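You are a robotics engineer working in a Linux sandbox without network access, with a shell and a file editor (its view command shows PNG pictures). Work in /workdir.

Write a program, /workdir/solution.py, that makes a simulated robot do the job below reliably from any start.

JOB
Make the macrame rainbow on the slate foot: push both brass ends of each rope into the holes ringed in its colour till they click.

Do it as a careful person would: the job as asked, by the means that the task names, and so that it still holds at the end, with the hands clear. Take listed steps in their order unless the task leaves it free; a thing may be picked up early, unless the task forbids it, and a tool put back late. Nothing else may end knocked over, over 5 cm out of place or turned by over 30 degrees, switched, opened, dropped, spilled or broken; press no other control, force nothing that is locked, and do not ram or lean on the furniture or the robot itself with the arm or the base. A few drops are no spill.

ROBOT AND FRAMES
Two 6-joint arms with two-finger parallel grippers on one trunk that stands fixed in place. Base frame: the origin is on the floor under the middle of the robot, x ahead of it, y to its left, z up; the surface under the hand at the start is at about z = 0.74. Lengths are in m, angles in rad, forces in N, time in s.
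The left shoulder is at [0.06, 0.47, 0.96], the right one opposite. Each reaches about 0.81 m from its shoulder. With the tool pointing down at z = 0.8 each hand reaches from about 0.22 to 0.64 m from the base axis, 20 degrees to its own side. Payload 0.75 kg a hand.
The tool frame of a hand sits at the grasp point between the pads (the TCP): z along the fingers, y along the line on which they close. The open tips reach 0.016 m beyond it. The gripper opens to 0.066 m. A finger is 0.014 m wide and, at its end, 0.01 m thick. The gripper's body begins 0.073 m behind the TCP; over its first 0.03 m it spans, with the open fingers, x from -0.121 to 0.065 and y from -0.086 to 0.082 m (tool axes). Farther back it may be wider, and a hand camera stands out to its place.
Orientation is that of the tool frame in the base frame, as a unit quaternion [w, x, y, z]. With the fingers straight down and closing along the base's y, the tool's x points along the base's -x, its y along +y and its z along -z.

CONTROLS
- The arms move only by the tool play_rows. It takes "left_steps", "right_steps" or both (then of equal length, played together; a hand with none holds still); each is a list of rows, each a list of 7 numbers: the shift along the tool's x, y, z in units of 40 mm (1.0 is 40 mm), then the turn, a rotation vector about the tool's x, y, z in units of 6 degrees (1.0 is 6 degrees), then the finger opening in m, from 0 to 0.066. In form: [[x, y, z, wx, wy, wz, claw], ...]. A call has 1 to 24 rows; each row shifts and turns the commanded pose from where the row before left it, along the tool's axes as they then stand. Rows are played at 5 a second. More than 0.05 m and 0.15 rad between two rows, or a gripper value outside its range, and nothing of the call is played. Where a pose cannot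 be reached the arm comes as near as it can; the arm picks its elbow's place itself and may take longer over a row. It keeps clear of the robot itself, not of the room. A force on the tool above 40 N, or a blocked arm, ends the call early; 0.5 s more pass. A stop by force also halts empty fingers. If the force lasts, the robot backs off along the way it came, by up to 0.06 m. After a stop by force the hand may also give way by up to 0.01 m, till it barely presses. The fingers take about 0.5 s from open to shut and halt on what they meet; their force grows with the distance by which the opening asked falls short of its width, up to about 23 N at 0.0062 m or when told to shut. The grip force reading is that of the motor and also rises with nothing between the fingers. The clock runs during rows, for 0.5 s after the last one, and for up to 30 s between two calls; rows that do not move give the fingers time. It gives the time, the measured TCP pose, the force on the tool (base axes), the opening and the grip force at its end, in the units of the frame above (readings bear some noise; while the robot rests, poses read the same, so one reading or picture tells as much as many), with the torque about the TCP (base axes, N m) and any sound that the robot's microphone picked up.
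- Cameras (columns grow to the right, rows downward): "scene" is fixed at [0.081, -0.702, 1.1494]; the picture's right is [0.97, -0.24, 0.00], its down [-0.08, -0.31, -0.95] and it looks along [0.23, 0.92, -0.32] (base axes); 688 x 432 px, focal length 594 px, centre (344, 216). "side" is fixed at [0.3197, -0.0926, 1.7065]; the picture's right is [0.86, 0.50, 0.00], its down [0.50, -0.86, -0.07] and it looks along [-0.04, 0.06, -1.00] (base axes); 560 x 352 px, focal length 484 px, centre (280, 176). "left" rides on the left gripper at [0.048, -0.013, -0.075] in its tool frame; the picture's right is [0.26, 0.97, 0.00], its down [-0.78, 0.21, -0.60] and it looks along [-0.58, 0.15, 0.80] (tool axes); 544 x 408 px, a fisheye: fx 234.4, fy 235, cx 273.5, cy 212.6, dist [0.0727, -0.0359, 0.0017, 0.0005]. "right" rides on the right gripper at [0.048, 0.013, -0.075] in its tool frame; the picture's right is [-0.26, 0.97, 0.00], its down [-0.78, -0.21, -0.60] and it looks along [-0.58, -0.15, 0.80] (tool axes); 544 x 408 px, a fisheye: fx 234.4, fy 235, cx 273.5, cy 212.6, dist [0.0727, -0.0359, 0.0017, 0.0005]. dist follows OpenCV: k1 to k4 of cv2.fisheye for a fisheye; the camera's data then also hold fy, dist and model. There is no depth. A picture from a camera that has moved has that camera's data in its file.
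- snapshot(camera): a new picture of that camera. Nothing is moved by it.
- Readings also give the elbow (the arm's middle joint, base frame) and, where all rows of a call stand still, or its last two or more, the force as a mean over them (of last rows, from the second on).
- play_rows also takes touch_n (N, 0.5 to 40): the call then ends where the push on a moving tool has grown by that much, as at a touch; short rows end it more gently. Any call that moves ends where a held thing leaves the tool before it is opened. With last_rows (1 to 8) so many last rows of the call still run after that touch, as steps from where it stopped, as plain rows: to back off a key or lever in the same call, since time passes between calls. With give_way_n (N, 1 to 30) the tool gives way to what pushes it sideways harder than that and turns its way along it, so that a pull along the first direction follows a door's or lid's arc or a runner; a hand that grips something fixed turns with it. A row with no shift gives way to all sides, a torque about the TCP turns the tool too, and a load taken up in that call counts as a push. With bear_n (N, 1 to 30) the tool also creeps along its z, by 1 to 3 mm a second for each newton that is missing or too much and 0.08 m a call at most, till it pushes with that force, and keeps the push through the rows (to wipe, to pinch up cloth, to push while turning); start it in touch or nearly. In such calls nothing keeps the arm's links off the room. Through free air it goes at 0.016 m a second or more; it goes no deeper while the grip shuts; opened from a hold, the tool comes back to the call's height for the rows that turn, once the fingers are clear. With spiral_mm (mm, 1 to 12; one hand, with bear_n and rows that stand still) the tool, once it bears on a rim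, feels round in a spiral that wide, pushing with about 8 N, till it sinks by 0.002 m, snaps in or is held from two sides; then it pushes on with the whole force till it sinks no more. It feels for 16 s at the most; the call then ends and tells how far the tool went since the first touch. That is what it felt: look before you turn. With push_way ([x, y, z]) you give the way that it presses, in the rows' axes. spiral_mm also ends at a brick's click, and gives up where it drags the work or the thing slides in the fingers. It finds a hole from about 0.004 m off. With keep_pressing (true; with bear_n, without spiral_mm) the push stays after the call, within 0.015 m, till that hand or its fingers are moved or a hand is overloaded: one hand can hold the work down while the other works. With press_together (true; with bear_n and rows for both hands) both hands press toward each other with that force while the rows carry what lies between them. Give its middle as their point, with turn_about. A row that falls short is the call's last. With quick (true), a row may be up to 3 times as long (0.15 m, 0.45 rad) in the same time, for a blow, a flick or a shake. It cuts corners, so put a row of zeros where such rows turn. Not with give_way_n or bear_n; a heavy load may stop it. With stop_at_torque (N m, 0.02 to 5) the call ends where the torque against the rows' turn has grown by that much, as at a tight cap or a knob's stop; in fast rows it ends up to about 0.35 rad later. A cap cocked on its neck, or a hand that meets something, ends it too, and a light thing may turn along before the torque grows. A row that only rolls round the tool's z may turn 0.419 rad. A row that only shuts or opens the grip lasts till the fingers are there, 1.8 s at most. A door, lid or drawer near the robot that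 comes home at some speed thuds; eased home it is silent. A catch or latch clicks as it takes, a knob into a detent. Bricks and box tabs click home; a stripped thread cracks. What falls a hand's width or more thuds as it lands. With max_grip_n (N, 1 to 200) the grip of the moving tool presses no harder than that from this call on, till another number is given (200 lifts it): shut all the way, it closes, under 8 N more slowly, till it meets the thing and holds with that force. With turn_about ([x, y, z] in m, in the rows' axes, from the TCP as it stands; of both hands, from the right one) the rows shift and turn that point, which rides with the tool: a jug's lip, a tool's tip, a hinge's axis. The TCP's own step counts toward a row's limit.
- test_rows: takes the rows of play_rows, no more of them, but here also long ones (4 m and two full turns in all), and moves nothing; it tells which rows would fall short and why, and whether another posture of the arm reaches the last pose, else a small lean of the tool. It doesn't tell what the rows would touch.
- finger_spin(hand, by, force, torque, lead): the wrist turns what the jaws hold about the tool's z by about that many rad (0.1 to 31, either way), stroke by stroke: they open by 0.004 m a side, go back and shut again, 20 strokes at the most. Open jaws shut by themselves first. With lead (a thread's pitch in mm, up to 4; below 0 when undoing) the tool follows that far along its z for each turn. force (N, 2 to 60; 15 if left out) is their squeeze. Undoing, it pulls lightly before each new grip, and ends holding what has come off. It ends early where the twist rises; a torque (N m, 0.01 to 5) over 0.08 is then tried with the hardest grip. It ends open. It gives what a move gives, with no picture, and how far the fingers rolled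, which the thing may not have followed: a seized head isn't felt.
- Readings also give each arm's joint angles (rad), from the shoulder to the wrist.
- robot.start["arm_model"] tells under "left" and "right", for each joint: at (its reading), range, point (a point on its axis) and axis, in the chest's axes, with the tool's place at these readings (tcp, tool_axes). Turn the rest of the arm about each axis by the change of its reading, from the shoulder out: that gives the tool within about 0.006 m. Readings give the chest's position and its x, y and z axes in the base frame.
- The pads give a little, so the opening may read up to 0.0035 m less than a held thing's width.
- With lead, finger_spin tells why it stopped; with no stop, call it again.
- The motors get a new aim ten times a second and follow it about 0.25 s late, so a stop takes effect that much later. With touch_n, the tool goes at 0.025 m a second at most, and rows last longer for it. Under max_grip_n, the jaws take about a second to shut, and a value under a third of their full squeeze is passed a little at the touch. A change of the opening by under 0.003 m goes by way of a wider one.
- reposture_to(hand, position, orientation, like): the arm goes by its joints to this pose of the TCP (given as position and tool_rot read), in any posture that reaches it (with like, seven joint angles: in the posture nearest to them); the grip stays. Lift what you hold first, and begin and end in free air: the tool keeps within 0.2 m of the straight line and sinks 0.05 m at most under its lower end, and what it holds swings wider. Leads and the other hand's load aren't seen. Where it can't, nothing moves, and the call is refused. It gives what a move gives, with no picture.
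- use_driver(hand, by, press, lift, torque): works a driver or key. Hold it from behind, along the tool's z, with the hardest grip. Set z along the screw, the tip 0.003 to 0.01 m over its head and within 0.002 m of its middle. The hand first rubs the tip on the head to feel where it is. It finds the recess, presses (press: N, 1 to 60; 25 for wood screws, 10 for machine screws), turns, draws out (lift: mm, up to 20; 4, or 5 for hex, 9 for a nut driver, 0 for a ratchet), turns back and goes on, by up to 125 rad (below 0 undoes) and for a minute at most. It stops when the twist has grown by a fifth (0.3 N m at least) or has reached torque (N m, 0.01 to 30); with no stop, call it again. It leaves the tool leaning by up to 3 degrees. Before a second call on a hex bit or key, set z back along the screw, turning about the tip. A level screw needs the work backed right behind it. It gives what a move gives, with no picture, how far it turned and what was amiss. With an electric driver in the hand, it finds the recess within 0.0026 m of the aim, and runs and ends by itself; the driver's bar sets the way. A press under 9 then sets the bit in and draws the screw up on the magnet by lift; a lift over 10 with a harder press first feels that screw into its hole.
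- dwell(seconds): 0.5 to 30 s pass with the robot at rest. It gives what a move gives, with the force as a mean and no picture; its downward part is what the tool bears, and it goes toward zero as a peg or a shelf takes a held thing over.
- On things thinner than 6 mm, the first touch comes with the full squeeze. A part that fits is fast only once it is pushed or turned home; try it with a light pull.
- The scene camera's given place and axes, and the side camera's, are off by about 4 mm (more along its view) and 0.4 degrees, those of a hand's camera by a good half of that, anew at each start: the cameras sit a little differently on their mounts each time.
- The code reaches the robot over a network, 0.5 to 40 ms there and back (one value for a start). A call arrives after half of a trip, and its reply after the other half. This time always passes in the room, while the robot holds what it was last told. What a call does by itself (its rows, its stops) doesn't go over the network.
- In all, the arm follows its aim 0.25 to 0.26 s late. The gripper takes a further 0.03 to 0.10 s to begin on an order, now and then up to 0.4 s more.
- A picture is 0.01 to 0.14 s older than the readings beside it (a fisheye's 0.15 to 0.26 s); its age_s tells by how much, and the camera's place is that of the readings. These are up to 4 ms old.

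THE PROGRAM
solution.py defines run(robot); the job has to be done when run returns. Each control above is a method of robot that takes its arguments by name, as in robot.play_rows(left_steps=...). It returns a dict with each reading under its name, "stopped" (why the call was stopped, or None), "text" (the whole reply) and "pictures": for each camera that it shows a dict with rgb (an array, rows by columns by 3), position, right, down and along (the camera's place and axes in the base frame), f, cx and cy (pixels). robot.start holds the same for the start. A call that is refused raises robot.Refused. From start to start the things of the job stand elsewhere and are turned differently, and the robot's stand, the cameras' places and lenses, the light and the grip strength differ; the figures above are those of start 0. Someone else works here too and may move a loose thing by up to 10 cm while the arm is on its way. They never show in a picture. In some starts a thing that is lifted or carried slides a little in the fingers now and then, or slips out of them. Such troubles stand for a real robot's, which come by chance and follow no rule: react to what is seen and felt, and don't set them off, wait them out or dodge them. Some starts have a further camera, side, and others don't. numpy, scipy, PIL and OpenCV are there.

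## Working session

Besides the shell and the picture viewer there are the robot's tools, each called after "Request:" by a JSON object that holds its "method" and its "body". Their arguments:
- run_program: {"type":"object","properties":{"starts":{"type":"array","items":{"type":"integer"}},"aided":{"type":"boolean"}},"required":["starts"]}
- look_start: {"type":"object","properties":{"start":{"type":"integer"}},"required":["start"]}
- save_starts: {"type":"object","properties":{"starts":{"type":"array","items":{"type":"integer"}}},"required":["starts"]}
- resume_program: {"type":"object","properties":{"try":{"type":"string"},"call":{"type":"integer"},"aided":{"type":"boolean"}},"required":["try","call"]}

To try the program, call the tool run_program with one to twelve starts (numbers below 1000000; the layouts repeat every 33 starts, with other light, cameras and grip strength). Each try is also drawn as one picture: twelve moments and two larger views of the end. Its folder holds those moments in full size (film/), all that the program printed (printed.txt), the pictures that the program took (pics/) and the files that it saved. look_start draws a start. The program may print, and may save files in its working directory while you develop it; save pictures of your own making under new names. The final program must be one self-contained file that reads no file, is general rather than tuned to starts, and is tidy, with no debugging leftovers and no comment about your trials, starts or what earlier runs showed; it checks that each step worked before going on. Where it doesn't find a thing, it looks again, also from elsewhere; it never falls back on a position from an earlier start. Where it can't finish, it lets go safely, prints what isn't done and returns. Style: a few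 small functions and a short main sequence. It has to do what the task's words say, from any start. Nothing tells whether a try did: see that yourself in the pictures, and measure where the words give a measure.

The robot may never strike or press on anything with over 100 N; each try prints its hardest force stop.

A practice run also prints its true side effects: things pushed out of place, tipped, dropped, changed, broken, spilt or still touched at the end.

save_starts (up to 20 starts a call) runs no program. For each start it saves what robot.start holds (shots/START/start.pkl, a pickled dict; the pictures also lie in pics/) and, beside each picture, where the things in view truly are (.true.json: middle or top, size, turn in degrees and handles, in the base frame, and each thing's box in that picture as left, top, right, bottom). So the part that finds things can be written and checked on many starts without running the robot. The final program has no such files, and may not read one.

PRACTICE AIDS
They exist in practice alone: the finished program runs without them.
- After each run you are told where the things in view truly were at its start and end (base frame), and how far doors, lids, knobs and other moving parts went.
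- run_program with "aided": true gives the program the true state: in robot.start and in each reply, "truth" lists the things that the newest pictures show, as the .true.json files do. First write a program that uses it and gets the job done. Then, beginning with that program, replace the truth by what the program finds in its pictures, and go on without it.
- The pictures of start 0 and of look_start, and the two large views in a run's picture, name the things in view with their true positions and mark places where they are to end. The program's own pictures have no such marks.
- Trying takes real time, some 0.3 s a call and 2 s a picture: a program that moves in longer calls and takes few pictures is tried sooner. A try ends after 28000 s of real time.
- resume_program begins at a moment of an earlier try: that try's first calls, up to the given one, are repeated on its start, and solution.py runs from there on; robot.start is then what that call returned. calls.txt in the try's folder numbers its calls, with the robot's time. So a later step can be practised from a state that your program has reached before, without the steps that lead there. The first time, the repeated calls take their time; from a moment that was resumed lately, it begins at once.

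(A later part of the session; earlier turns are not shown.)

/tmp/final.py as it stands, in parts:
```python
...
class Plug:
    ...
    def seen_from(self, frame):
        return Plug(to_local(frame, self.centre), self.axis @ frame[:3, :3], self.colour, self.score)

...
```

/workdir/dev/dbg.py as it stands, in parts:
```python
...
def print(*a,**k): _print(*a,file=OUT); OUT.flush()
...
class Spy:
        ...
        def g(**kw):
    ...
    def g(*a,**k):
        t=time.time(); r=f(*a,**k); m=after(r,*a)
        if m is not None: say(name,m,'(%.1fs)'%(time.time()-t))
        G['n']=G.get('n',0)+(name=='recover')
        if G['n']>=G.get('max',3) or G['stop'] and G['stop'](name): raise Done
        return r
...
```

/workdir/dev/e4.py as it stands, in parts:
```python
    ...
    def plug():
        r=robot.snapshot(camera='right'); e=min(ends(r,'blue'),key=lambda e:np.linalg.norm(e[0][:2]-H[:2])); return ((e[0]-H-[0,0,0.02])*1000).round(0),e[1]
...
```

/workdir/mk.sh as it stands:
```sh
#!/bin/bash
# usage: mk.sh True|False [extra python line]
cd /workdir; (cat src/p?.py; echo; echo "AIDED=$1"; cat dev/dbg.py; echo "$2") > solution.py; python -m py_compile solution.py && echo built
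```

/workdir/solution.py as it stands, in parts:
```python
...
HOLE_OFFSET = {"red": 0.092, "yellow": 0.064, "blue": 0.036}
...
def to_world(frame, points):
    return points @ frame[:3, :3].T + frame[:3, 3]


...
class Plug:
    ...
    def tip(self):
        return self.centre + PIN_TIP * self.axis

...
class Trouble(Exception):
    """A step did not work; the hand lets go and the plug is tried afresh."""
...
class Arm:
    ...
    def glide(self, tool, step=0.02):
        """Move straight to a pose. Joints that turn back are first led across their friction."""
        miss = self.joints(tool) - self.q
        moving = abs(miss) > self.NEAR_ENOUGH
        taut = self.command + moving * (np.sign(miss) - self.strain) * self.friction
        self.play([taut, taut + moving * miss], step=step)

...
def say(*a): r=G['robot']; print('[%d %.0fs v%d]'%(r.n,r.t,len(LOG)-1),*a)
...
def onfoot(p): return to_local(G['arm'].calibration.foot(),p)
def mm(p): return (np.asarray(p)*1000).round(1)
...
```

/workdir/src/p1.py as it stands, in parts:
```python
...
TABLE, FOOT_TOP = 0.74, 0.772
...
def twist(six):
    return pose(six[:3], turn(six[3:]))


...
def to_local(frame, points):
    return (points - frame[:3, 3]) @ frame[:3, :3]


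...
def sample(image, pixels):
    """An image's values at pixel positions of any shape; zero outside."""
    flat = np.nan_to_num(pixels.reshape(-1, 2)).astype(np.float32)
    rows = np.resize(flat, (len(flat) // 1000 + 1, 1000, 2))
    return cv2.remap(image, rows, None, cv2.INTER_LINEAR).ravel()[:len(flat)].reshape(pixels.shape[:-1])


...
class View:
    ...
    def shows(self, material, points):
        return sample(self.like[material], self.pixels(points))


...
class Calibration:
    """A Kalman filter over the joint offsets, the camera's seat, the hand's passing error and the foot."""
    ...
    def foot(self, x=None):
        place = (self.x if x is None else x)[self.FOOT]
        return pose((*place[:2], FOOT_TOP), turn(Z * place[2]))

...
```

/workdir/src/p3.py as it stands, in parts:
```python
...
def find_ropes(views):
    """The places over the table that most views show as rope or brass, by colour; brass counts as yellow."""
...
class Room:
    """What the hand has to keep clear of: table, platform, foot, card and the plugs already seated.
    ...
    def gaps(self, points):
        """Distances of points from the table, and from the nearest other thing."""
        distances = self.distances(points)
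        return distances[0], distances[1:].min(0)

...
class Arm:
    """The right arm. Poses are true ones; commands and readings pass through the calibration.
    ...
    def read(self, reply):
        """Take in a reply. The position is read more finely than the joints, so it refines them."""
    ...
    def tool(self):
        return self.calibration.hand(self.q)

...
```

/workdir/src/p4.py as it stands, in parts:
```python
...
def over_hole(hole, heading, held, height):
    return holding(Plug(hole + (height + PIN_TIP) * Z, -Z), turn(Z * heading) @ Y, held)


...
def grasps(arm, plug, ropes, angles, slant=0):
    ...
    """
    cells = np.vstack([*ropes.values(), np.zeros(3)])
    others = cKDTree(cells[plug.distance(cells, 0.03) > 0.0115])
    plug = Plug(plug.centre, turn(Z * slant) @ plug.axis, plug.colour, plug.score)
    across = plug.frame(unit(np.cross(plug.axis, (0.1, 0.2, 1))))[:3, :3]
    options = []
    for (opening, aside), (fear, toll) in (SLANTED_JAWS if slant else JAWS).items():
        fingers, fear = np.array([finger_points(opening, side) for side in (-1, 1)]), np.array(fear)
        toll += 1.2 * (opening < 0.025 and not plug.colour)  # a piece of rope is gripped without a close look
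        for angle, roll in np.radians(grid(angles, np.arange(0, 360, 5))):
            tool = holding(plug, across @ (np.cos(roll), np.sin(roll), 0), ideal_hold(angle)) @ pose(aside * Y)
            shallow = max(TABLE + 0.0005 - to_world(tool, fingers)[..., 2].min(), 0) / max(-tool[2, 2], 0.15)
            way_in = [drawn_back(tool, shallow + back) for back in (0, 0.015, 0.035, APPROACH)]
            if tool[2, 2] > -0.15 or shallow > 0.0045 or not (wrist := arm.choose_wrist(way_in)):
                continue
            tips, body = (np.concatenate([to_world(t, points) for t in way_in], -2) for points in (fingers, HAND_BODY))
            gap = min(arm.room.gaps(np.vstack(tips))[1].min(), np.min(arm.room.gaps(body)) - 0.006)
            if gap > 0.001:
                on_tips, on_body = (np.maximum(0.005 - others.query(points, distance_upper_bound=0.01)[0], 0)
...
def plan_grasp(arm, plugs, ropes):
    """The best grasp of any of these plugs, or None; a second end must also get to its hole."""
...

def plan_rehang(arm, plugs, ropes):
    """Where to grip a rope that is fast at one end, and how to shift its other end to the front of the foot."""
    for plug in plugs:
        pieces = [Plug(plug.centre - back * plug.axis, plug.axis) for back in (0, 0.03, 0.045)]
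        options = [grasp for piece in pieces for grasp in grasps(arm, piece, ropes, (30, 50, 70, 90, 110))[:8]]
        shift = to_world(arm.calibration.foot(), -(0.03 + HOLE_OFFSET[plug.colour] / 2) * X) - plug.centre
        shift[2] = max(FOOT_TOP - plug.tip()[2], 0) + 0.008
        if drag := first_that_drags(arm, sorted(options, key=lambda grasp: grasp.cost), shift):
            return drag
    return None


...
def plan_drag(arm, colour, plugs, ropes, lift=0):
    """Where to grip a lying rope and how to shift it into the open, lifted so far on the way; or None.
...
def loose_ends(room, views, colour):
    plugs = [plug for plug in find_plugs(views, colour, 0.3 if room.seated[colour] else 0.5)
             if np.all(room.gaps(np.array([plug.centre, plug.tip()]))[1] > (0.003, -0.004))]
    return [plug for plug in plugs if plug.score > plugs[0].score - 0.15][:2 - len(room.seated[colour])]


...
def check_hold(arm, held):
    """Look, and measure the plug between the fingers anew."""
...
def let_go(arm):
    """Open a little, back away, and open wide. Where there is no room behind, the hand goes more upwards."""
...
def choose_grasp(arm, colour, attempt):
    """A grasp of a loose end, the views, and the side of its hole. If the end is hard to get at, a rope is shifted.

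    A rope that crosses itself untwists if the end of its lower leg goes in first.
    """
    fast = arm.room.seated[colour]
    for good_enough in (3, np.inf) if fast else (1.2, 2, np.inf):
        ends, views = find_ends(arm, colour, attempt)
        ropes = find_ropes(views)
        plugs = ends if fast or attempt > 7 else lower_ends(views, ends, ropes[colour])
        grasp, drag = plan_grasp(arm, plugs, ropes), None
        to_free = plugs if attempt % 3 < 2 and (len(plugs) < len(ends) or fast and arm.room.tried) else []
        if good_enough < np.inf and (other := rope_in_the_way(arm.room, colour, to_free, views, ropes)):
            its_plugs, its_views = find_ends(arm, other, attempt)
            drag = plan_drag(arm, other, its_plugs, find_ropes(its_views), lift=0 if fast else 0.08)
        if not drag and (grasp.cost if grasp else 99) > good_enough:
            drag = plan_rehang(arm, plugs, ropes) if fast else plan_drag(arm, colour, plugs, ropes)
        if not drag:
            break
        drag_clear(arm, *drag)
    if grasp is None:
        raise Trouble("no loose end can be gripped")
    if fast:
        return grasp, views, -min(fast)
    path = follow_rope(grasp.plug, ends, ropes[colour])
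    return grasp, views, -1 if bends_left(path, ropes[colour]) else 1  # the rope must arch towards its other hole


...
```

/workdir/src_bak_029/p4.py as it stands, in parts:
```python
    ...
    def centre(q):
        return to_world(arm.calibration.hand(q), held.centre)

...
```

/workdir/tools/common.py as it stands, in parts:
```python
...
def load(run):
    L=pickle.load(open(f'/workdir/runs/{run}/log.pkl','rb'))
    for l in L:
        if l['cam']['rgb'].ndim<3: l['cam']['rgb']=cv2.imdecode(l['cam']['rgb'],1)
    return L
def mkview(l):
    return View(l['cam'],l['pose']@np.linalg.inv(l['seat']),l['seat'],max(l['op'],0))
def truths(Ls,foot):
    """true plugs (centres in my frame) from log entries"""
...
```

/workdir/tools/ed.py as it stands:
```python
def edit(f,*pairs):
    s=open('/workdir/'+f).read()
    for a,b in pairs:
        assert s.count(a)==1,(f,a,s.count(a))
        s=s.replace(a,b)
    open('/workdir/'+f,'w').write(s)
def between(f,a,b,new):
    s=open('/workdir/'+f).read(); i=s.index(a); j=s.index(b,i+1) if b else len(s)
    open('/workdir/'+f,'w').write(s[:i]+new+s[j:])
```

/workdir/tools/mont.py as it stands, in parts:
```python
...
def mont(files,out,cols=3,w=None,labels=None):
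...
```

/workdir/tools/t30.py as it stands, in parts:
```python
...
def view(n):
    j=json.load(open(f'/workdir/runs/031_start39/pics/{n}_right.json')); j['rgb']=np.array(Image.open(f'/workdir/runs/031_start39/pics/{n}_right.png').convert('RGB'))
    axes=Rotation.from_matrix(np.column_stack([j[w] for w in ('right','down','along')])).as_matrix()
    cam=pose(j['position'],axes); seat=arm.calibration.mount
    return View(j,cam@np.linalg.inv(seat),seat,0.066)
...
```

View /workdir/view/a.png

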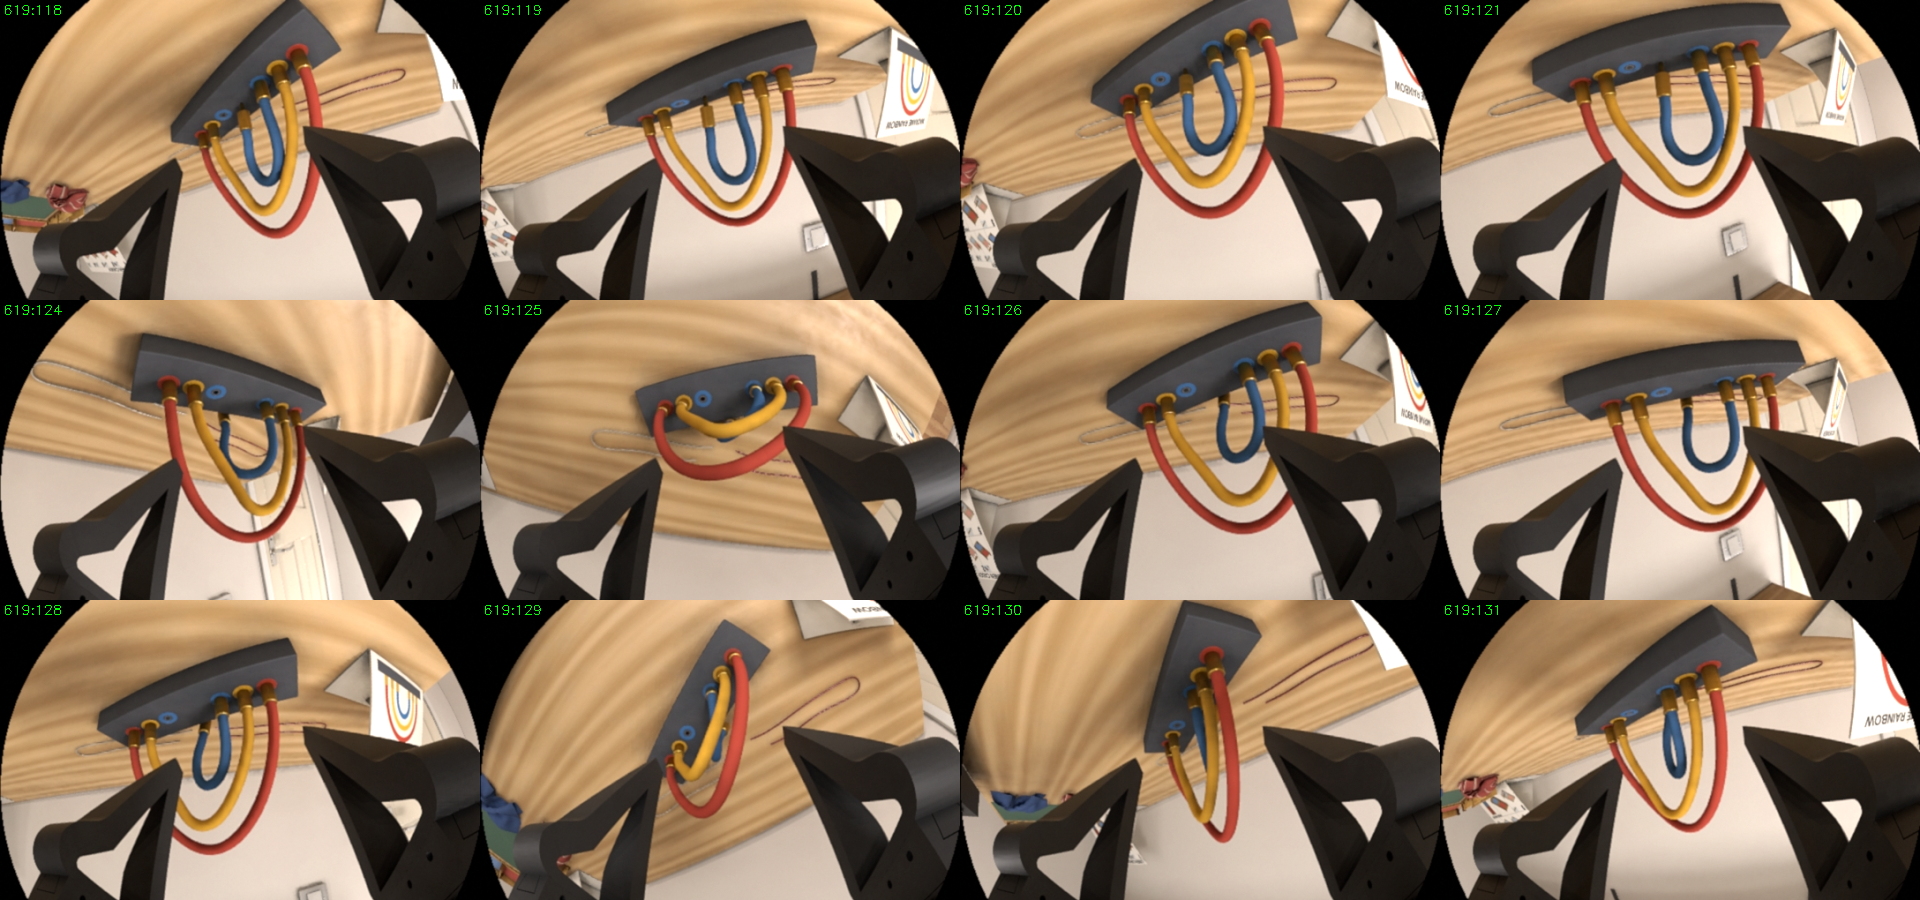

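```bash
cd /workdir && cat tools/second.py; python tools/second.py 45 | tail -40; cat tools/ed.py; cat tools/trouble.sh; cat tools/brief.sh
```

```text
import re,glob,sys,collections
import numpy as np
S=collections.defaultdict(collections.Counter); Z=collections.defaultdict(list)
for f in sorted(glob.glob('/workdir/runs/0*/trace.txt')):
    if int(f.split('/')[3][:3])<int(sys.argv[1]): continue
    last=None
    for line in open(f):
        m=re.search(r'loose_ends (\w+)',line)
        if m: colour=m[1]
        m=re.search(r'(plan_drag|plan_rehang|plan_grasp) cost ([\d.]+).*foot \[(.*?)\].* op ([\d.]+)',line)
        if m:
            p=np.array(m[3].split(),float)
            last=(m[1],colour,'top' if p[0]>-30 and p[2]>20 and m[1]=='plan_grasp' else 'front',m[4]) if p[2]>-17 else None
        elif last and ('drag_clear done' in line or 'pick_up held' in line):
            S[last]['ok']+=1
            if 'pick_up' in line: Z[last].append(float(re.search(r'held \[(.*?)\]',line)[1].split()[2]))
            last=None
        elif last and 'rope: ' in line: S[last][line.split('rope: ')[1][:22]+' '+f.split('/')[3].replace('_start','_')]+=1; last=None
for k in sorted(S): print(k,dict(S[k]),np.percentile(Z[k],[10,50,90]).round(1) if Z[k] else '')
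('plan_grasp', 'blue', 'front', '0.020') {'ok': 1} [13.2 13.2 13.2]
('plan_grasp', 'blue', 'front', '0.021') {'ok': 15, 'the fingers closed on  061_619': 1} [12.1 12.7 14.7]
('plan_grasp', 'blue', 'front', '0.029') {'ok': 28} [11.2 12.6 14.7]
('plan_grasp', 'blue', 'top', '0.020') {'ok': 2} [13.6 13.7 13.8]
('plan_grasp', 'blue', 'top', '0.021') {'ok': 7, 'the fingers closed on  058_241': 1, 'the fingers closed on  061_619': 1} [11.1 12.4 15.7]
('plan_grasp', 'blue', 'top', '0.029') {'ok': 2} [12.6 12.8 13. ]
('plan_grasp', 'red', 'front', '0.020') {'ok': 1} [14.8 14.8 14.8]
('plan_grasp', 'red', 'front', '0.021') {'the fingers closed on  054_257': 1, 'ok': 34, 'the fingers closed on  057_26': 1, 'the fingers closed on  057_323': 1, 'the plug is hidden, or 060_595': 1, 'the plug is hidden, or 060_602': 2, 'the plug is hidden, or 060_622': 1} [10.5 12.6 15. ]
('plan_grasp', 'red', 'front', '0.029') {'ok': 39, 'the plug is hidden, or 057_455': 1, 'the fingers closed on  060_589': 1} [10.8 12.8 15.2]
('plan_grasp', 'red', 'top', '0.021') {'the fingers closed on  060_589': 1} 
('plan_grasp', 'yellow', 'front', '0.021') {'ok': 34, 'the grip is too shallo 058_275': 1, 'the grip is too shallo 060_594': 1, 'something is in the fi 061_605': 1, 'something is in the fi 061_607': 1} [10.8 12.4 15.3]
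('plan_grasp', 'yellow', 'front', '0.029') {'ok': 17} [10.9 13.  14.6]
('plan_grasp', 'yellow', 'top', '0.021') {'ok': 6} [10.4 11.6 12.8]
('plan_grasp', 'yellow', 'top', '0.029') {'ok': 2} [11.3 11.7 12.1]
('plan_rehang', 'yellow', 'front', '0.021') {'ok': 4, 'the fingers closed on  054_248': 1, 'the fingers closed on  060_637': 1} 
('plan_rehang', 'yellow', 'front', '0.029') {'ok': 8} 
def edit(f,*pairs):
    s=open('/workdir/'+f).read()
    for a,b in pairs:
        assert s.count(a)==1,(f,a,s.count(a))
        s=s.replace(a,b)
    open('/workdir/'+f,'w').write(s)
def between(f,a,b,new):
    s=open('/workdir/'+f).read(); i=s.index(a); j=s.index(b,i+1) if b else len(s)
    open('/workdir/'+f,'w').write(s[:i]+new+s[j:])
#!/bin/bash
# troubles of runs, each with the view number that follows
for r in "$@"; do echo "#### $r"; grep -A3 "rope: \|Error\|Not done" /workdir/runs/$r/trace.txt | grep "rope: \|Error\|Not done\|recover" | sed -e 's/ recover.*//; s/ rope:/:/' | tr '\n' ' ' | cut -c1-900; echo; done
#!/bin/bash
# key events of runs
for r in "$@"; do echo "#### $r"; grep -v "^$\|glide\|settle\|check_hold\|push_home OK\|survey_foot\|snap\|bear F" /workdir/runs/$r/trace.txt | sed -e 's/ ([0-9.]*s)$//; s/\[ /[/g; s/\. / /g; s/\.\]/]/g' | tr -s ' ' | cut -c1-170; done
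```

```bash
cd /workdir && ls tools; cat > tools/t62.py <<'EOF'
exec(open('/workdir/tools/common.py').read())
import matplotlib
L=load('061_start619')
ims=[]
for i,l in enumerate(L):
    if 'survey' in l and i>=124 and i<150:
        views=[mkview(L[k]) for k in l['survey']]
        ropes=find_ropes(views); c=to_local(l['foot'],ropes['blue'])
        T=[(n,to_local(l['foot'],p),t) for n,p,t in truths([L[k] for k in l['survey']],l['foot']) if n=='blue']
        print(i,len(c),T)
        im=np.full((300,600,3),255,np.uint8)
        for p in c:
            cv2.circle(im,(int(150-p[1]*2000),int(220-p[2]*2000)),2,(255,0,0),-1)
            cv2.circle(im,(int(430+p[0]*2000),int(220-p[2]*2000)),2,(255,0,0),-1)
        for n,p,t in T:
            cv2.circle(im,(int(150-p[1]*2000),int(220-p[2]*2000)),6,(0,0,255),-1)
            cv2.circle(im,(int(430+p[0]*2000),int(220-p[2]*2000)),6,(0,0,255),-1)
        cv2.rectangle(im,(430-75,220),(430+75,284),(0,0,0),1); cv2.line(im,(0,220),(300,220),(0,0,0),1)
        ims.append(im)
mont(ims,'/workdir/view/a.png',3,600,[str(i) for i in range(len(ims))])
EOF
sed -i '/import matplotlib/d' tools/t62.py; python tools/t62.py
```

```text
brief.sh
cache_first.py
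cal1.py
cal2.py
cal3.py
cam.py
card.py
cells.py
common.py
cross1.py
cross2.py
cross3.py
dragstat.py
ed.py
empty.py
fake.py
fing.py
fing2.py
fric.py
herr.py
lay.py
mont.py
moves.py
multi.py
path.py
press.sh
probestat.py
second.py
show.py
t1.py
t10.py
t11.py
t12.py
t13.py
t14.py
t15.py
t16.py
t17.py
t18.py
t19.py
t2.py
t20.py
t21.py
t22.py
t23.py
t24.py
t25.py
t3.py
t30.py
t31.py
t32.py
t33.py
t34.py
t35.py
t36.py
t37.py
t38.py
t39.py
t4.py
t40.py
t41.py
t42.py
t43.py
t44.py
t45.py
t46.py
t47.py
t48.py
t49.py
t5.py
t50.py
t6.py
t7.py
t8.py
t9.py
trouble.sh
127 741 [('blue', array([ 0.048, -0.003, -0.005]), 18), ('blue', array([0.   , 0.036, 0.006]), 1)]
131 403 [('blue', array([ 0.048, -0.003, -0.005]), 18), ('blue', array([0.   , 0.036, 0.006]), 1)]
135 502 [('blue', array([ 0.048, -0.003, -0.005]), 18), ('blue', array([0.   , 0.036, 0.006]), 1)]
139 804 [('blue', array([ 0.048, -0.003, -0.005]), 18), ('blue', array([0.   , 0.036, 0.006]), 1)]
143 352 [('blue', array([ 0.048, -0.003, -0.005]), 18), ('blue', array([0.   , 0.036, 0.006]), 1)]
147 534 [('blue', array([ 0.048, -0.003, -0.005]), 18), ('blue', array([0.   , 0.036, 0.006]), 1)]
```

View /workdir/view/a.png

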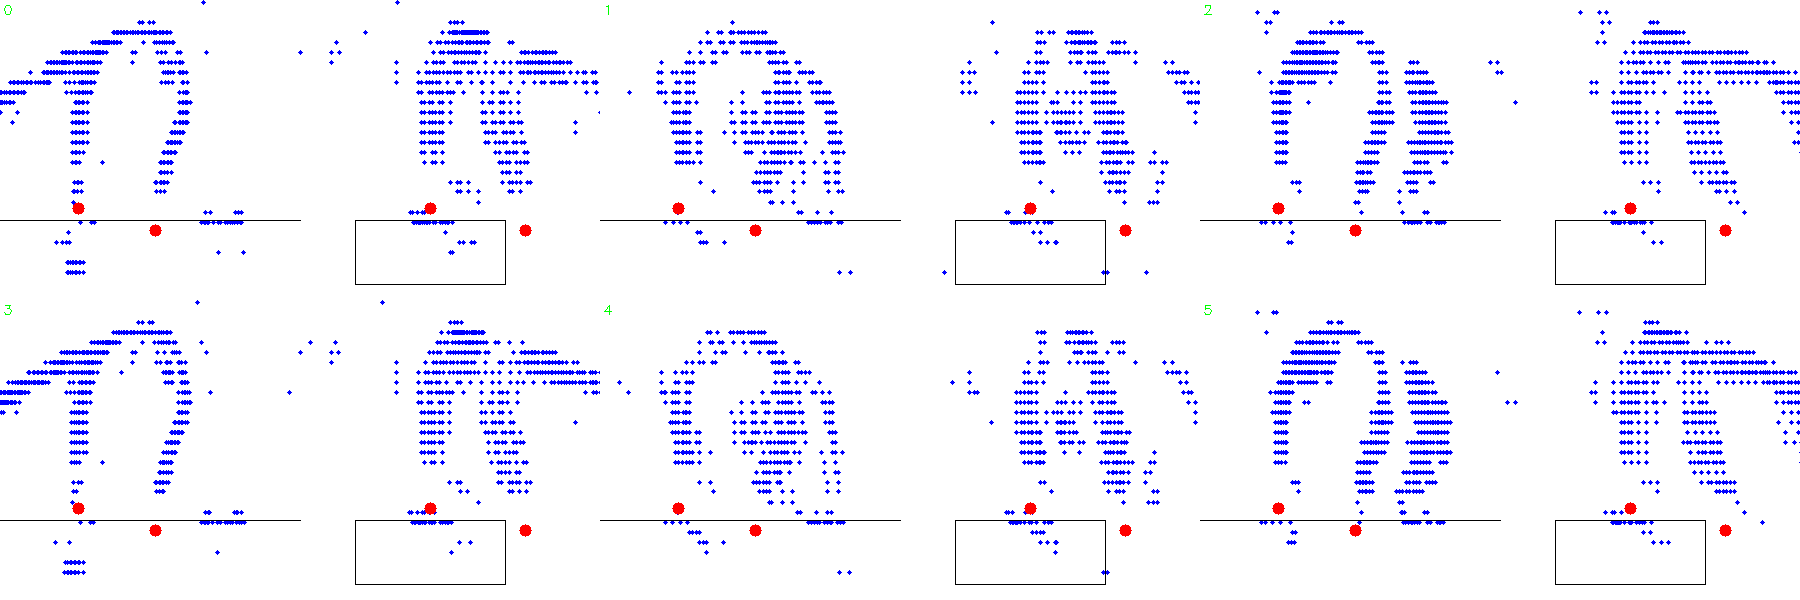

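```bash
cd /workdir && cat tools/fake.py; cat tools/t48.py | head -40
```

```text
exec(open('/workdir/tools/common.py').read())
import json
def things(s):
    T={}
    for f in glob.glob(f'/workdir/shots/{s}/pics/*.true.json'):
        for t in json.load(open(f))['things']: T[(t['name'],tuple(t['centre']))]=t
    return list(T.values())
class R: pass
def fake_arm(s):
    r=R(); r.start=pickle.load(open(f'/workdir/shots/{s}/start.pkl','rb')); arm=Arm(r); T=things(s)
    f=[t for t in T if 'slate' in t['name']][0]; c=[t for t in T if 'card' in t['name']][0]
    arm.calibration.x[18:]=[*f['centre'][:2],np.radians((f['yaw']+180)%180-90)]
    arm.room.card=pose(c['centre'],turn(Z*np.radians((c['yaw']+180)%180-90)))@pose(-CARD_BULK)
    return arm
exec(open('/workdir/tools/t45.py').read().split("def one")[0])
def one(run):
    L,n,T,F=prep(run)
    if T is None: return run,0,0
    V=[mkview(l) for l in L[1:n]]
    find_card(V); real=BEST
    P=pose(T['centre'],turn(Z*np.radians((T['yaw']+180)%180-90)))
    for v in V:
        hull=cv2.convexHull(v.pixels(to_world(P,box_points(-CARD_HALF-0.01,CARD_HALF+0.01))).round().astype(np.int32))
        for m in ('red','yellow','blue'): cv2.fillConvexPoly(v.like[m],hull,0)
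    find_card(V); a=BEST
    for v in V:
        hull=cv2.convexHull(v.pixels(to_world(P,box_points(-CARD_HALF-0.01,CARD_HALF+0.01))).round().astype(np.int32))
        for m in v.like: cv2.fillConvexPoly(v.like[m],hull,0)
    find_card(V)
    return run,real,a,BEST
for r in Pool(2).map(one,sys.argv[1:],1): print(r[0],np.round(r[1:],2))
```

```bash
cd /workdir && cat >> tools/common.py <<'EOF'
def arm_at(l):
    arm=Arm.__new__(Arm); c=Calibration(l['seat']@np.linalg.inv(twist(l['x'][6:12]))); c.x=l['x'].copy()
    arm.calibration=c; arm.room=Room(c); arm.room.card=l['card']; arm.room.seated={k:set(v) for k,v in l['seated'].items()}
    arm.q=l['q']; arm.opening=arm.width=0.066
    return arm
def gtxt(arm,g):
    if g is None: return 'none'
    return 'cost %.2f foot %s z %s op %.3f y%.1f w%d'%(g.cost,(1000*to_local(arm.calibration.foot(),g.plug.centre)).round(),g.tool[:3,2].round(2),g.opening,1000*g.plug.seen_from(g.tool).centre[1],g.wrist)
EOF
python - <<'EOF'
exec(open('/workdir/tools/ed.py').read())
edit('src/p4.py',
("""def plan_rehang(arm, plugs, ropes):""",
'''def hidden_ends(room, colour, cells):
    """Where the loose end of a fast rope must hang if the foot hides it, going by the leg that leads down to it."""
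    leg = cells[(room.gaps(cells)[1] > 0.015) & (abs(cells[:, 2] - FOOT_TOP - 0.03) < 0.018)]
    if len(leg) < 20:
        return []
    leg = leg[max(cKDTree(leg).query_ball_point(leg, 0.018), key=len)]
    axis = np.linalg.svd(leg - leg.mean(0))[2][0]
    return [Plug(leg.mean(0) + 0.035 * down, down, colour) for down in (axis, -axis) if down[2] < -0.3]


def plan_rehang(arm, plugs, ropes):'''))
EOF
cat > tools/t63.py <<'EOF'
exec(open('/workdir/tools/common.py').read())
L=load('061_start619')
for i,l in enumerate(L):
    if 'survey' in l and i>=124 and i<150:
        views=[mkview(L[k]) for k in l['survey']]; arm=arm_at(l)
        ropes=find_ropes(views); e=hidden_ends(arm.room,'blue',ropes['blue'])
        print(i,[(to_local(l['foot'],p.centre),p.axis@l['foot'][:3,:3]) for p in e])
        d=plan_rehang(arm,e,ropes)
        print('   ',d and gtxt(arm,d[0]), d and d[1][-1][:3,3]-d[0].tool[:3,3])
EOF
python tools/t63.py
```

```text
127 [(array([0.221, 0.121, 0.016]), array([ 0.867,  0.349, -0.356]))]
    None None
131 [(array([ 0.05 , -0.002,  0.   ]), array([ 0.259,  0.285, -0.923]))]
    cost 3.79 foot [ 38. -15.  42.] z [ 0.97  0.15 -0.18] op 0.020 y0.0 w-1 [-0.091 -0.036  0.033]
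135 [(array([ 0.073, -0.018,  0.024]), array([-0.741,  0.597, -0.308]))]
    cost 3.16 foot [106. -45.  38.] z [ 0.05  0.43 -0.9 ] op 0.020 y-0.0 w1 [-0.119 -0.03   0.008]
139 [(array([0.21 , 0.118, 0.022]), array([ 0.847,  0.394, -0.357]))]
    None None
143 [(array([ 0.049, -0.   , -0.001]), array([ 0.139,  0.396, -0.908]))]
    cost 3.93 foot [ 43. -18.  40.] z [ 0.91  0.34 -0.25] op 0.020 y-0.0 w-1 [-0.089 -0.037  0.033]
147 [(array([ 0.095, -0.022, -0.   ]), array([-0.145,  0.433, -0.89 ]))]
    cost 4.28 foot [101. -42.  40.] z [ 0.22  0.32 -0.92] op 0.029 y-0.0 w1 [-0.14  -0.035  0.033]
```

```bash
cd /workdir && cat > tools/t64.py <<'EOF'
exec(open('/workdir/tools/common.py').read())
L=load('061_start619')
for i,l in enumerate(L):
    if 'survey' in l and i>=124 and i<150:
        views=[mkview(L[k]) for k in l['survey']]; arm=arm_at(l); room=arm.room
        cells=find_ropes(views)['blue']
        leg = cells[(room.gaps(cells)[1] > 0.015) & (abs(cells[:, 2] - FOOT_TOP - 0.03) < 0.018)]
        lab=connected_components(cKDTree(leg).sparse_distance_matrix(cKDTree(leg),0.007,output_type='coo_matrix'))[1]
        print(i)
        for k in set(lab):
            c=leg[lab==k]
            if len(c)>8: print('  ',len(c),to_local(l['foot'],c.mean(0)),np.array([v.shows('blue',c).mean() for v in views]),np.array([v.shows('anything',c).mean() for v in views]),np.array([(v.shows('red',c)+v.shows('yellow',c)).mean() for v in views]))
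EOF
python tools/t64.py
```

```text
127
   48 [ 0.04  -0.01   0.032] [0.772 0.    0.723 0.913] [1. 1. 1. 1.] [0.007 0.968 0.007 0.007]
   191 [0.187 0.108 0.03 ] [0.916 0.    0.    0.935] [1.    0.023 0.    1.   ] [0.007 0.    0.    0.007]
131
   19 [ 0.02  -0.     0.041] [0.772 0.    0.584 0.732] [1. 1. 1. 1.] [0.008 0.997 0.137 0.007]
   56 [ 0.043 -0.013  0.031] [0.813 0.401 0.    0.956] [1. 1. 1. 1.] [0.007 0.048 0.999 0.007]
   9 [ 0.064 -0.025  0.025] [0.933 0.    0.    0.966] [1. 1. 1. 1.] [0.007 0.998 0.549 0.007]
   28 [ 0.093 -0.042  0.03 ] [0.916 0.    0.    0.964] [1. 1. 1. 1.] [0.007 0.268 1.001 0.007]
135
   49 [ 0.04  -0.01   0.029] [0.807 0.    0.825 0.9  ] [1. 1. 1. 1.] [0.007 0.999 0.007 0.007]
   73 [ 0.099 -0.038  0.033] [0.    0.    0.951 0.891] [1. 1. 1. 1.] [0.237 0.986 0.007 0.007]
139
   49 [ 0.039 -0.009  0.031] [0.738 0.    0.748 0.904] [1. 1. 1. 1.] [0.007 0.993 0.007 0.007]
   198 [0.187 0.108 0.032] [0.907 0.    0.    0.915] [1. 0. 0. 1.] [0.007 0.    0.    0.007]
143
   16 [0.019 0.    0.041] [0.789 0.    0.655 0.624] [1. 1. 1. 1.] [0.008 0.994 0.112 0.007]
   56 [ 0.043 -0.014  0.031] [0.8   0.402 0.    0.956] [1. 1. 1. 1.] [0.007 0.036 0.999 0.007]
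   18 [ 0.093 -0.041  0.03 ] [0.925 0.    0.    0.963] [1. 1. 1. 1.] [0.007 0.256 0.998 0.007]
147
   54 [ 0.04  -0.01   0.029] [0.726 0.    0.824 0.912] [1. 1. 1. 1.] [0.007 0.993 0.007 0.007]
   84 [ 0.1   -0.038  0.031] [0.    0.    0.949 0.903] [1. 1. 1. 1.] [0.206 0.963 0.007 0.007]
```

```bash
cd /workdir && python - <<'EOF'
exec(open('/workdir/tools/ed.py').read())
between('src/p4.py','def hidden_ends','def plan_rehang',
'''def hidden_ends(room, views, colour, cells):
    """Where the loose end of a fast rope must hang if the foot hides it, going by the leg that leads down to it."""
    leg = cells[(room.gaps(cells)[1] > 0.015) & (abs(cells[:, 2] - FOOT_TOP - 0.03) < 0.018)]
    leg = leg[sum(view.shows(colour, leg) for view in views) > 2.1]
    if len(leg) < 10:
        return []
    leg = leg[max(cKDTree(leg).query_ball_point(leg, 0.018), key=len)]
    axis = np.linalg.svd(leg - leg.mean(0))[2][0]
    return [Plug(leg.mean(0) + 0.035 * down, down, colour) for down in (axis, -axis) if down[2] < -0.3]


''')
EOF
sed -i "s/hidden_ends(arm.room,'blue'/hidden_ends(arm.room,views,'blue'/" tools/t63.py; python tools/t63.py; python - <<'EOF'
exec(open('/workdir/tools/common.py').read())
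try: print(sample(np.zeros((5,5),np.float32),np.zeros((0,2))))
except Exception as e: print('ERR',e)
EOF
```

```text
127 [(array([0.047, 0.002, 0.   ]), array([ 0.237,  0.321, -0.917]))]
    cost 2.63 foot [ 36. -13.  41.] z [ 0.94  0.29 -0.15] op 0.029 y-0.0 w-1 [-0.087 -0.038  0.033]
131 [(array([ 0.044,  0.001, -0.001]), array([ 0.053,  0.403, -0.914]))]
    cost 3.93 foot [ 42. -17.  40.] z [ 0.87  0.38 -0.31] op 0.020 y0.0 w-1 [-0.085 -0.037  0.034]
135 [(array([ 0.05 , -0.001, -0.002]), array([ 0.304,  0.26 , -0.917]))]
    cost 2.83 foot [41. -9. 26.] z [ 0.82  0.43 -0.37] op 0.029 y0.0 w-1 [-0.091 -0.037  0.035]
139 [(array([ 0.045,  0.002, -0.   ]), array([ 0.193,  0.322, -0.927]))]
    cost 2.40 foot [ 36. -13.  42.] z [ 0.92  0.34 -0.18] op 0.029 y0.0 w-1 [-0.085 -0.037  0.033]
143 [(array([ 0.045,  0.002, -0.002]), array([ 0.055,  0.427, -0.902]))]
    cost 4.05 foot [ 42. -17.  39.] z [ 0.86  0.4  -0.3 ] op 0.020 y0.0 w-1 [-0.084 -0.038  0.034]
147 [(array([ 0.05 , -0.001, -0.002]), array([ 0.313,  0.248, -0.917]))]
    cost 2.83 foot [ 36. -12.  40.] z [ 0.83  0.41 -0.37] op 0.029 y0.0 w-1 [-0.091 -0.037  0.034]
[]
```

```bash
cd /workdir && python - <<'EOF'
exec(open('/workdir/tools/ed.py').read())
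edit('src/p4.py',
("""    return [Plug(leg.mean(0) + 0.035 * down, down, colour) for down in (axis, -axis) if down[2] < -0.3]
""",
"""    ends = [Plug(leg.mean(0) + 0.035 * down, down, colour) for down in (axis, -axis) if down[2] < -0.3]
    return [end for end in ends if room.gaps(end.centre[None])[1] > 0.004]
"""),
("""            drag = plan_rehang(arm, plugs, ropes) if fast else plan_drag(arm, colour, plugs, ropes)
""",
"""            drag = (plan_rehang(arm, plugs or hidden_ends(arm.room, views, colour, ropes[colour]), ropes) if fast
                    else plan_drag(arm, colour, plugs, ropes))
"""),
("""        toll += 1.2 * (opening < 0.025 and not plug.colour)  # a piece of rope is gripped without a close look
""",
"""        toll += 1.2 * (opening < 0.025 and not plug.colour)  # a piece of rope is gripped without a close look
        toll += HUG * (aside != 0 and plug.centre[2] > TABLE + 0.015)  # a hugging finger pushes a standing plug away
"""))
EOF
cat > tools/t65.py <<'EOF'
exec(open('/workdir/tools/common.py').read())
from multiprocessing import Pool
def one(run):
    global HUG
    L=load(run); out=[]
    for i,l in enumerate(L):
        if 'survey' in l and not (i+2<len(L) and 'survey' in L[i+2] and len(L[i+2]['survey'])>len(l['survey'])):
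            col=[c for c,s in l['seated'].items() if len(s)==1]
            if not col: continue
            views=[mkview(L[k]) for k in l['survey']]; arm=arm_at(l)
            if len(views)>6: continue
            plugs=loose_ends(arm.room,views,col[0])
            if not plugs: continue
            ropes=find_ropes(views); r=[]
            for HUG in (0,0.8):
                r.append(gtxt(arm,plan_grasp(arm,plugs,ropes)))
            out.append('%s %d %s %s\n      %s'%(run,i,col[0],r[0],r[1]) if r[0]!=r[1] else '%s %d %s same %s'%(run,i,col[0],r[0]))
    return out
for o in Pool(4).imap(one,sys.argv[1:]): print('\n'.join(o))
EOF
nproc; time python tools/t65.py $(cd runs; ls -d 060_* | head -12)
```

```text
2
060_start589 69 red cost 0.73 foot [-54. -34. -14.] z [ 0.17 -0.42 -0.89] op 0.021 y-3.5 w1
      cost 0.99 foot [-54. -34. -14.] z [ 0.17 -0.42 -0.89] op 0.020 y-0.0 w1
060_start589 94 yellow same none
060_start589 97 yellow cost 3.28 foot [-46. -17.  -6.] z [ 0.35 -0.28 -0.89] op 0.021 y-3.5 w1
      cost 3.52 foot [-46. -17.  -6.] z [ 0.35 -0.28 -0.89] op 0.020 y-0.0 w1
060_start589 151 red cost 0.91 foot [-14. -81.  23.] z [ 0.76  0.31 -0.57] op 0.021 y-3.5 w1
      cost 1.05 foot [-14. -81.  23.] z [ 0.84  0.21 -0.49] op 0.020 y-0.0 w1
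060_start589 168 red same cost 0.00 foot [-134.  189.   96.] z [ 0.14  0.51 -0.85] op 0.029 y-0.0 w1
060_start589 216 red same none
060_start594 35 red same cost 0.52 foot [-53.  47. -12.] z [ 0.38  0.09 -0.92] op 0.029 y-0.0 w1
060_start594 60 yellow same none
060_start594 63 yellow same none
060_start594 67 yellow cost 2.55 foot [-46.   8.  -6.] z [ 0.46 -0.16 -0.87] op 0.021 y-3.5 w1
      cost 2.89 foot [-46.   8.  -6.] z [ 0.46 -0.16 -0.87] op 0.020 y-0.0 w1
060_start594 74 yellow same cost 1.21 foot [-48.  10.  -6.] z [ 0.58 -0.15 -0.8 ] op 0.029 y-0.0 w1
060_start594 100 blue same cost 0.12 foot [-35.   9.  16.] z [ 0.61 -0.35 -0.71] op 0.029 y-0.0 w1
060_start595 33 red cost 0.44 foot [-54.  22.  -7.] z [ 0.19 -0.17 -0.97] op 0.021 y3.5 w1
      cost 0.58 foot [-54.  22.  -7.] z [ 0.06 -0.09 -0.99] op 0.029 y-0.0 w1
060_start595 39 red same cost 0.53 foot [-53.  20.  -6.] z [ 0.49  0.17 -0.85] op 0.029 y0.0 w1
060_start595 50 red cost 0.87 foot [-52.  23.  -9.] z [ 0.5   0.04 -0.86] op 0.021 y-3.5 w1
      cost 1.01 foot [-52.  23.  -9.] z [ 0.51  0.12 -0.85] op 0.029 y0.0 w1
060_start595 77 yellow same cost 0.29 foot [-87.  30.  -3.] z [ 0.47  0.18 -0.86] op 0.029 y-0.0 w1
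060_start595 102 blue same cost 0.00 foot [-35.   4.  15.] z [ 0.71  0.01 -0.71] op 0.029 y-0.0 w1
060_start596 25 red cost 0.81 foot [-53.  48. -12.] z [ 0.37  0.2  -0.91] op 0.021 y3.5 w1
      cost 1.08 foot [-53.  48. -12.] z [ 0.34  0.05 -0.94] op 0.020 y0.0 w1
060_start596 49 yellow same cost 1.29 foot [-47.  22.  -6.] z [ 0.64  0.07 -0.77] op 0.029 y0.0 w1
060_start596 75 blue same cost 0.28 foot [-35.   9.  16.] z [ 0.73  0.06 -0.68] op 0.029 y-0.0 w1
060_start600 34 red cost 0.42 foot [-54.  38. -10.] z [ 0.35  0.23 -0.91] op 0.021 y3.5 w1
      cost 0.74 foot [-54.  38. -10.] z [ 0.29  0.37 -0.88] op 0.020 y-0.0 w1
060_start600 58 yellow cost 1.38 foot [-48. -19.  -7.] z [ 0.74  0.16 -0.65] op 0.021 y3.5 w1
      cost 1.46 foot [-48. -19.  -7.] z [ 0.74  0.16 -0.65] op 0.020 y0.0 w1
060_start600 84 blue same cost 0.93 foot [-35.   8.  15.] z [ 0.7   0.03 -0.72] op 0.020 y-0.0 w1
060_start601 20 red cost 0.79 foot [-90.  -3. -13.] z [ 0.18 -0.09 -0.98] op 0.021 y3.5 w1
      cost 0.93 foot [-90.  -3. -13.] z [ 0.18 -0.09 -0.98] op 0.020 y0.0 w1
060_start601 44 yellow cost 0.51 foot [-72.  14.  -2.] z [ 0.49 -0.19 -0.85] op 0.021 y-3.5 w1
      cost 0.83 foot [-72.  14.  -2.] z [ 0.49 -0.19 -0.85] op 0.020 y0.0 w1
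060_start601 69 blue cost 0.58 foot [-9.  2. 27.] z [ 0.79  0.01 -0.62] op 0.021 y-3.5 w1
      cost 0.77 foot [-9.  2. 27.] z [ 0.74 -0.29 -0.61] op 0.020 y0.0 w1
060_start602 41 red cost 0.67 foot [-109.   29.  -12.] z [-0.08  0.2  -0.98] op 0.021 y-3.5 w1
      cost 1.17 foot [-109.   29.  -12.] z [-0.08  0.2  -0.98] op 0.020 y0.0 w1
060_start602 42 red cost 0.89 foot [-110.   29.  -11.] z [-0.16  0.12 -0.98] op 0.021 y-3.5 w1
      cost 1.11 foot [-110.   29.  -11.] z [-0.04  0.03 -1.  ] op 0.020 y0.0 w1
060_start602 47 red cost 0.55 foot [-107.   26.  -10.] z [ 0.33 -0.06 -0.94] op 0.021 y-3.5 w1
      cost 0.73 foot [-107.   26.  -10.] z [ 0.22 -0.26 -0.94] op 0.020 y-0.0 w-1
060_start602 48 red cost 0.64 foot [-107.   28.  -12.] z [ 0.43  0.3  -0.85] op 0.021 y-3.5 w-1
      cost 0.92 foot [-107.   28.  -12.] z [ 0.29 -0.13 -0.95] op 0.020 y0.0 w-1
060_start602 54 red cost 0.65 foot [-91.  45. -16.] z [ 0.49  0.06 -0.87] op 0.021 y-3.5 w-1
      cost 1.29 foot [-91.  45. -16.] z [ 0.42  0.06 -0.91] op 0.020 y-0.0 w-1
060_start602 60 red cost 0.88 foot [-54.  12. -14.] z [ 0.21 -0.24 -0.95] op 0.021 y-3.5 w1
      cost 1.16 foot [-54.  12. -14.] z [ 0.21 -0.24 -0.95] op 0.020 y0.0 w1
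060_start602 86 yellow cost 2.79 foot [-46. -18.  -6.] z [ 0.44 -0.13 -0.89] op 0.021 y-3.5 w1
      cost 2.91 foot [-46. -18.  -6.] z [ 0.44 -0.13 -0.89] op 0.020 y0.0 w1
060_start602 117 blue same cost 0.00 foot [-35.   9.  15.] z [ 0.68 -0.03 -0.73] op 0.029 y-0.0 w1
060_start604 38 red same cost 0.57 foot [-51. -33.  -8.] z [ 0.62 -0.11 -0.78] op 0.029 y-0.0 w1
060_start604 76 yellow cost 0.48 foot [ -25. -106.   25.] z [ 0.58  0.14 -0.8 ] op 0.021 y3.5 w1
      cost 0.82 foot [ -25. -106.   25.] z [ 0.61 -0.31 -0.73] op 0.020 y0.0 w1
060_start604 113 blue cost 0.61 foot [-7. -8. 29.] z [ 0.87  0.03 -0.49] op 0.021 y-3.5 w1
      cost 0.81 foot [-7. -8. 29.] z [ 0.86 -0.12 -0.49] op 0.020 y0.0 w1
060_start622 59 red cost 0.56 foot [-132.  -13.  -13.] z [ 0.17 -0.15 -0.97] op 0.021 y-3.5 w1
      cost 0.63 foot [-132.  -13.  -13.] z [-0.02 -0.41 -0.91] op 0.029 y0.0 w1
060_start622 60 red cost 0.63 foot [-132.  -12.  -13.] z [ 0.18 -0.   -0.98] op 0.021 y-3.5 w1
      cost 1.08 foot [-132.  -12.  -13.] z [ 0.17 -0.23 -0.96] op 0.020 y0.0 w1
060_start622 108 yellow same cost 1.07 foot [-47.  15.  -6.] z [ 0.8  -0.14 -0.59] op 0.029 y0.0 w1
060_start622 137 blue same cost 0.18 foot [-38.  -5.  15.] z [ 0.75 -0.25 -0.61] op 0.029 y0.0 w1
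060_start637 26 red same cost 0.52 foot [-53.  29. -12.] z [ 0.25  0.04 -0.97] op 0.029 y-0.0 w1
060_start637 62 yellow cost 0.84 foot [ -19. -103.   26.] z [ 0.69  0.1  -0.72] op 0.021 y3.5 w1
      cost 1.21 foot [ -19. -103.   26.] z [ 0.69  0.1  -0.72] op 0.029 y-0.0 w1
060_start637 70 yellow same none
060_start637 73 yellow cost 1.35 foot [-47. -64.  -5.] z [ 0.78  0.14 -0.61] op 0.021 y-3.5 w1
      cost 1.50 foot [-47. -64.  -5.] z [ 0.78  0.07 -0.63] op 0.020 y0.0 w1
060_start637 96 blue same cost 0.00 foot [-35.   9.  16.] z [ 0.62  0.28 -0.73] op 0.029 y-0.0 w1
060_start655 64 red cost 0.68 foot [-54. -21. -14.] z [ 0.18 -0.27 -0.95] op 0.021 y-3.5 w1
      cost 0.89 foot [-54. -21. -14.] z [ 0.18 -0.27 -0.95] op 0.020 y-0.0 w1
060_start655 94 yellow cost 3.05 foot [-46.  16.  -6.] z [ 0.48  0.03 -0.88] op 0.021 y3.5 w1
      cost 3.51 foot [-46.  16.  -6.] z [ 0.48  0.03 -0.88] op 0.020 y0.0 w1
060_start655 98 yellow cost 3.27 foot [-46.  14.  -6.] z [ 0.44  0.01 -0.9 ] op 0.021 y3.5 w1
      cost 3.41 foot [-46.  14.  -6.] z [ 0.44  0.01 -0.9 ] op 0.029 y-0.0 w1
060_start655 122 blue cost 0.85 foot [-30.   5.  17.] z [ 0.43 -0.17 -0.89] op 0.021 y-3.5 w1
      cost 1.27 foot [-30.   5.  17.] z [ 0.43 -0.17 -0.89] op 0.020 y-0.0 w1
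060_start670 29 red same cost 0.32 foot [-56.  31. -13.] z [ 0.24  0.02 -0.97] op 0.029 y0.0 w1
060_start670 66 yellow same cost 0.96 foot [ -18. -101.   26.] z [ 0.68  0.14 -0.72] op 0.029 y0.0 w1
060_start670 90 blue same cost 0.00 foot [-35.   9.  16.] z [ 0.66  0.07 -0.75] op 0.029 y-0.0 w1
real	1m46.535s
user	3m29.993s
sys	0m1.024s
```

```bash
cd /workdir && sed -i 's/toll += HUG \* (aside/toll += 0.8 * (aside/' src/p4.py && awk 'length>120' src/*.py; cat > dev/provoke2.py <<'EOF'
_cs=carry_second; CNT=collections.Counter()
def carry_second(arm,held):
    CNT[held.colour]+=1
    heading=_cs(arm,held)
    if CNT[held.colour]==1 and held.colour!='red':
        held=check_hold(arm,held)
        side=-min(arm.room.seated[held.colour])
        for x,h in ((0.03,0.008),(0.052,0.006),(0.052,-0.004)):
            try: arm.glide(over_hole(to_world(arm.calibration.foot(),np.array([x,side*HOLE_OFFSET[held.colour]*0.2,0])),heading,held,h),0.01)
            except Trouble as e: say('provoke',e); break
        say('PROVOKED at',mm(onfoot(to_world(arm.tool,held.tip()))))
        let_go(arm)
        raise Trouble('provoked')
    return heading
_he=hidden_ends
def hidden_ends(*a):
    r=_he(*a); say('hidden_ends',[(mm(onfoot(p.centre)),p.axis.round(1)) for p in r]); return r
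EOF
./mk.sh True "G['max']=30\n$(cat dev/provoke2.py)"; tail -22 solution.py | head -8
```

```text
    try: _run(G['robot'])
    except Done: pass
    except Exception: traceback.print_exc(file=OUT)
    finally:
        pickle.dump(LOG,open('log.pkl','wb')); print('RSS',__import__('resource').getrusage(0).ru_maxrss//1024); print('SEATED',G['arm'].room.seated); _print('SEATED',G['arm'].room.seated); OUT.close()
G['max']=30\n_cs=carry_second; CNT=collections.Counter()
def carry_second(arm,held):
    CNT[held.colour]+=1  File "solution.py", line 1756
    G['max']=30\n_cs=carry_second; CNT=collections.Counter()
                ^
SyntaxError: unexpected character after line continuation character
```

```bash
cd /workdir && ./mk.sh True "G['max']=30
$(cat dev/provoke2.py)"
```

```text
built
```

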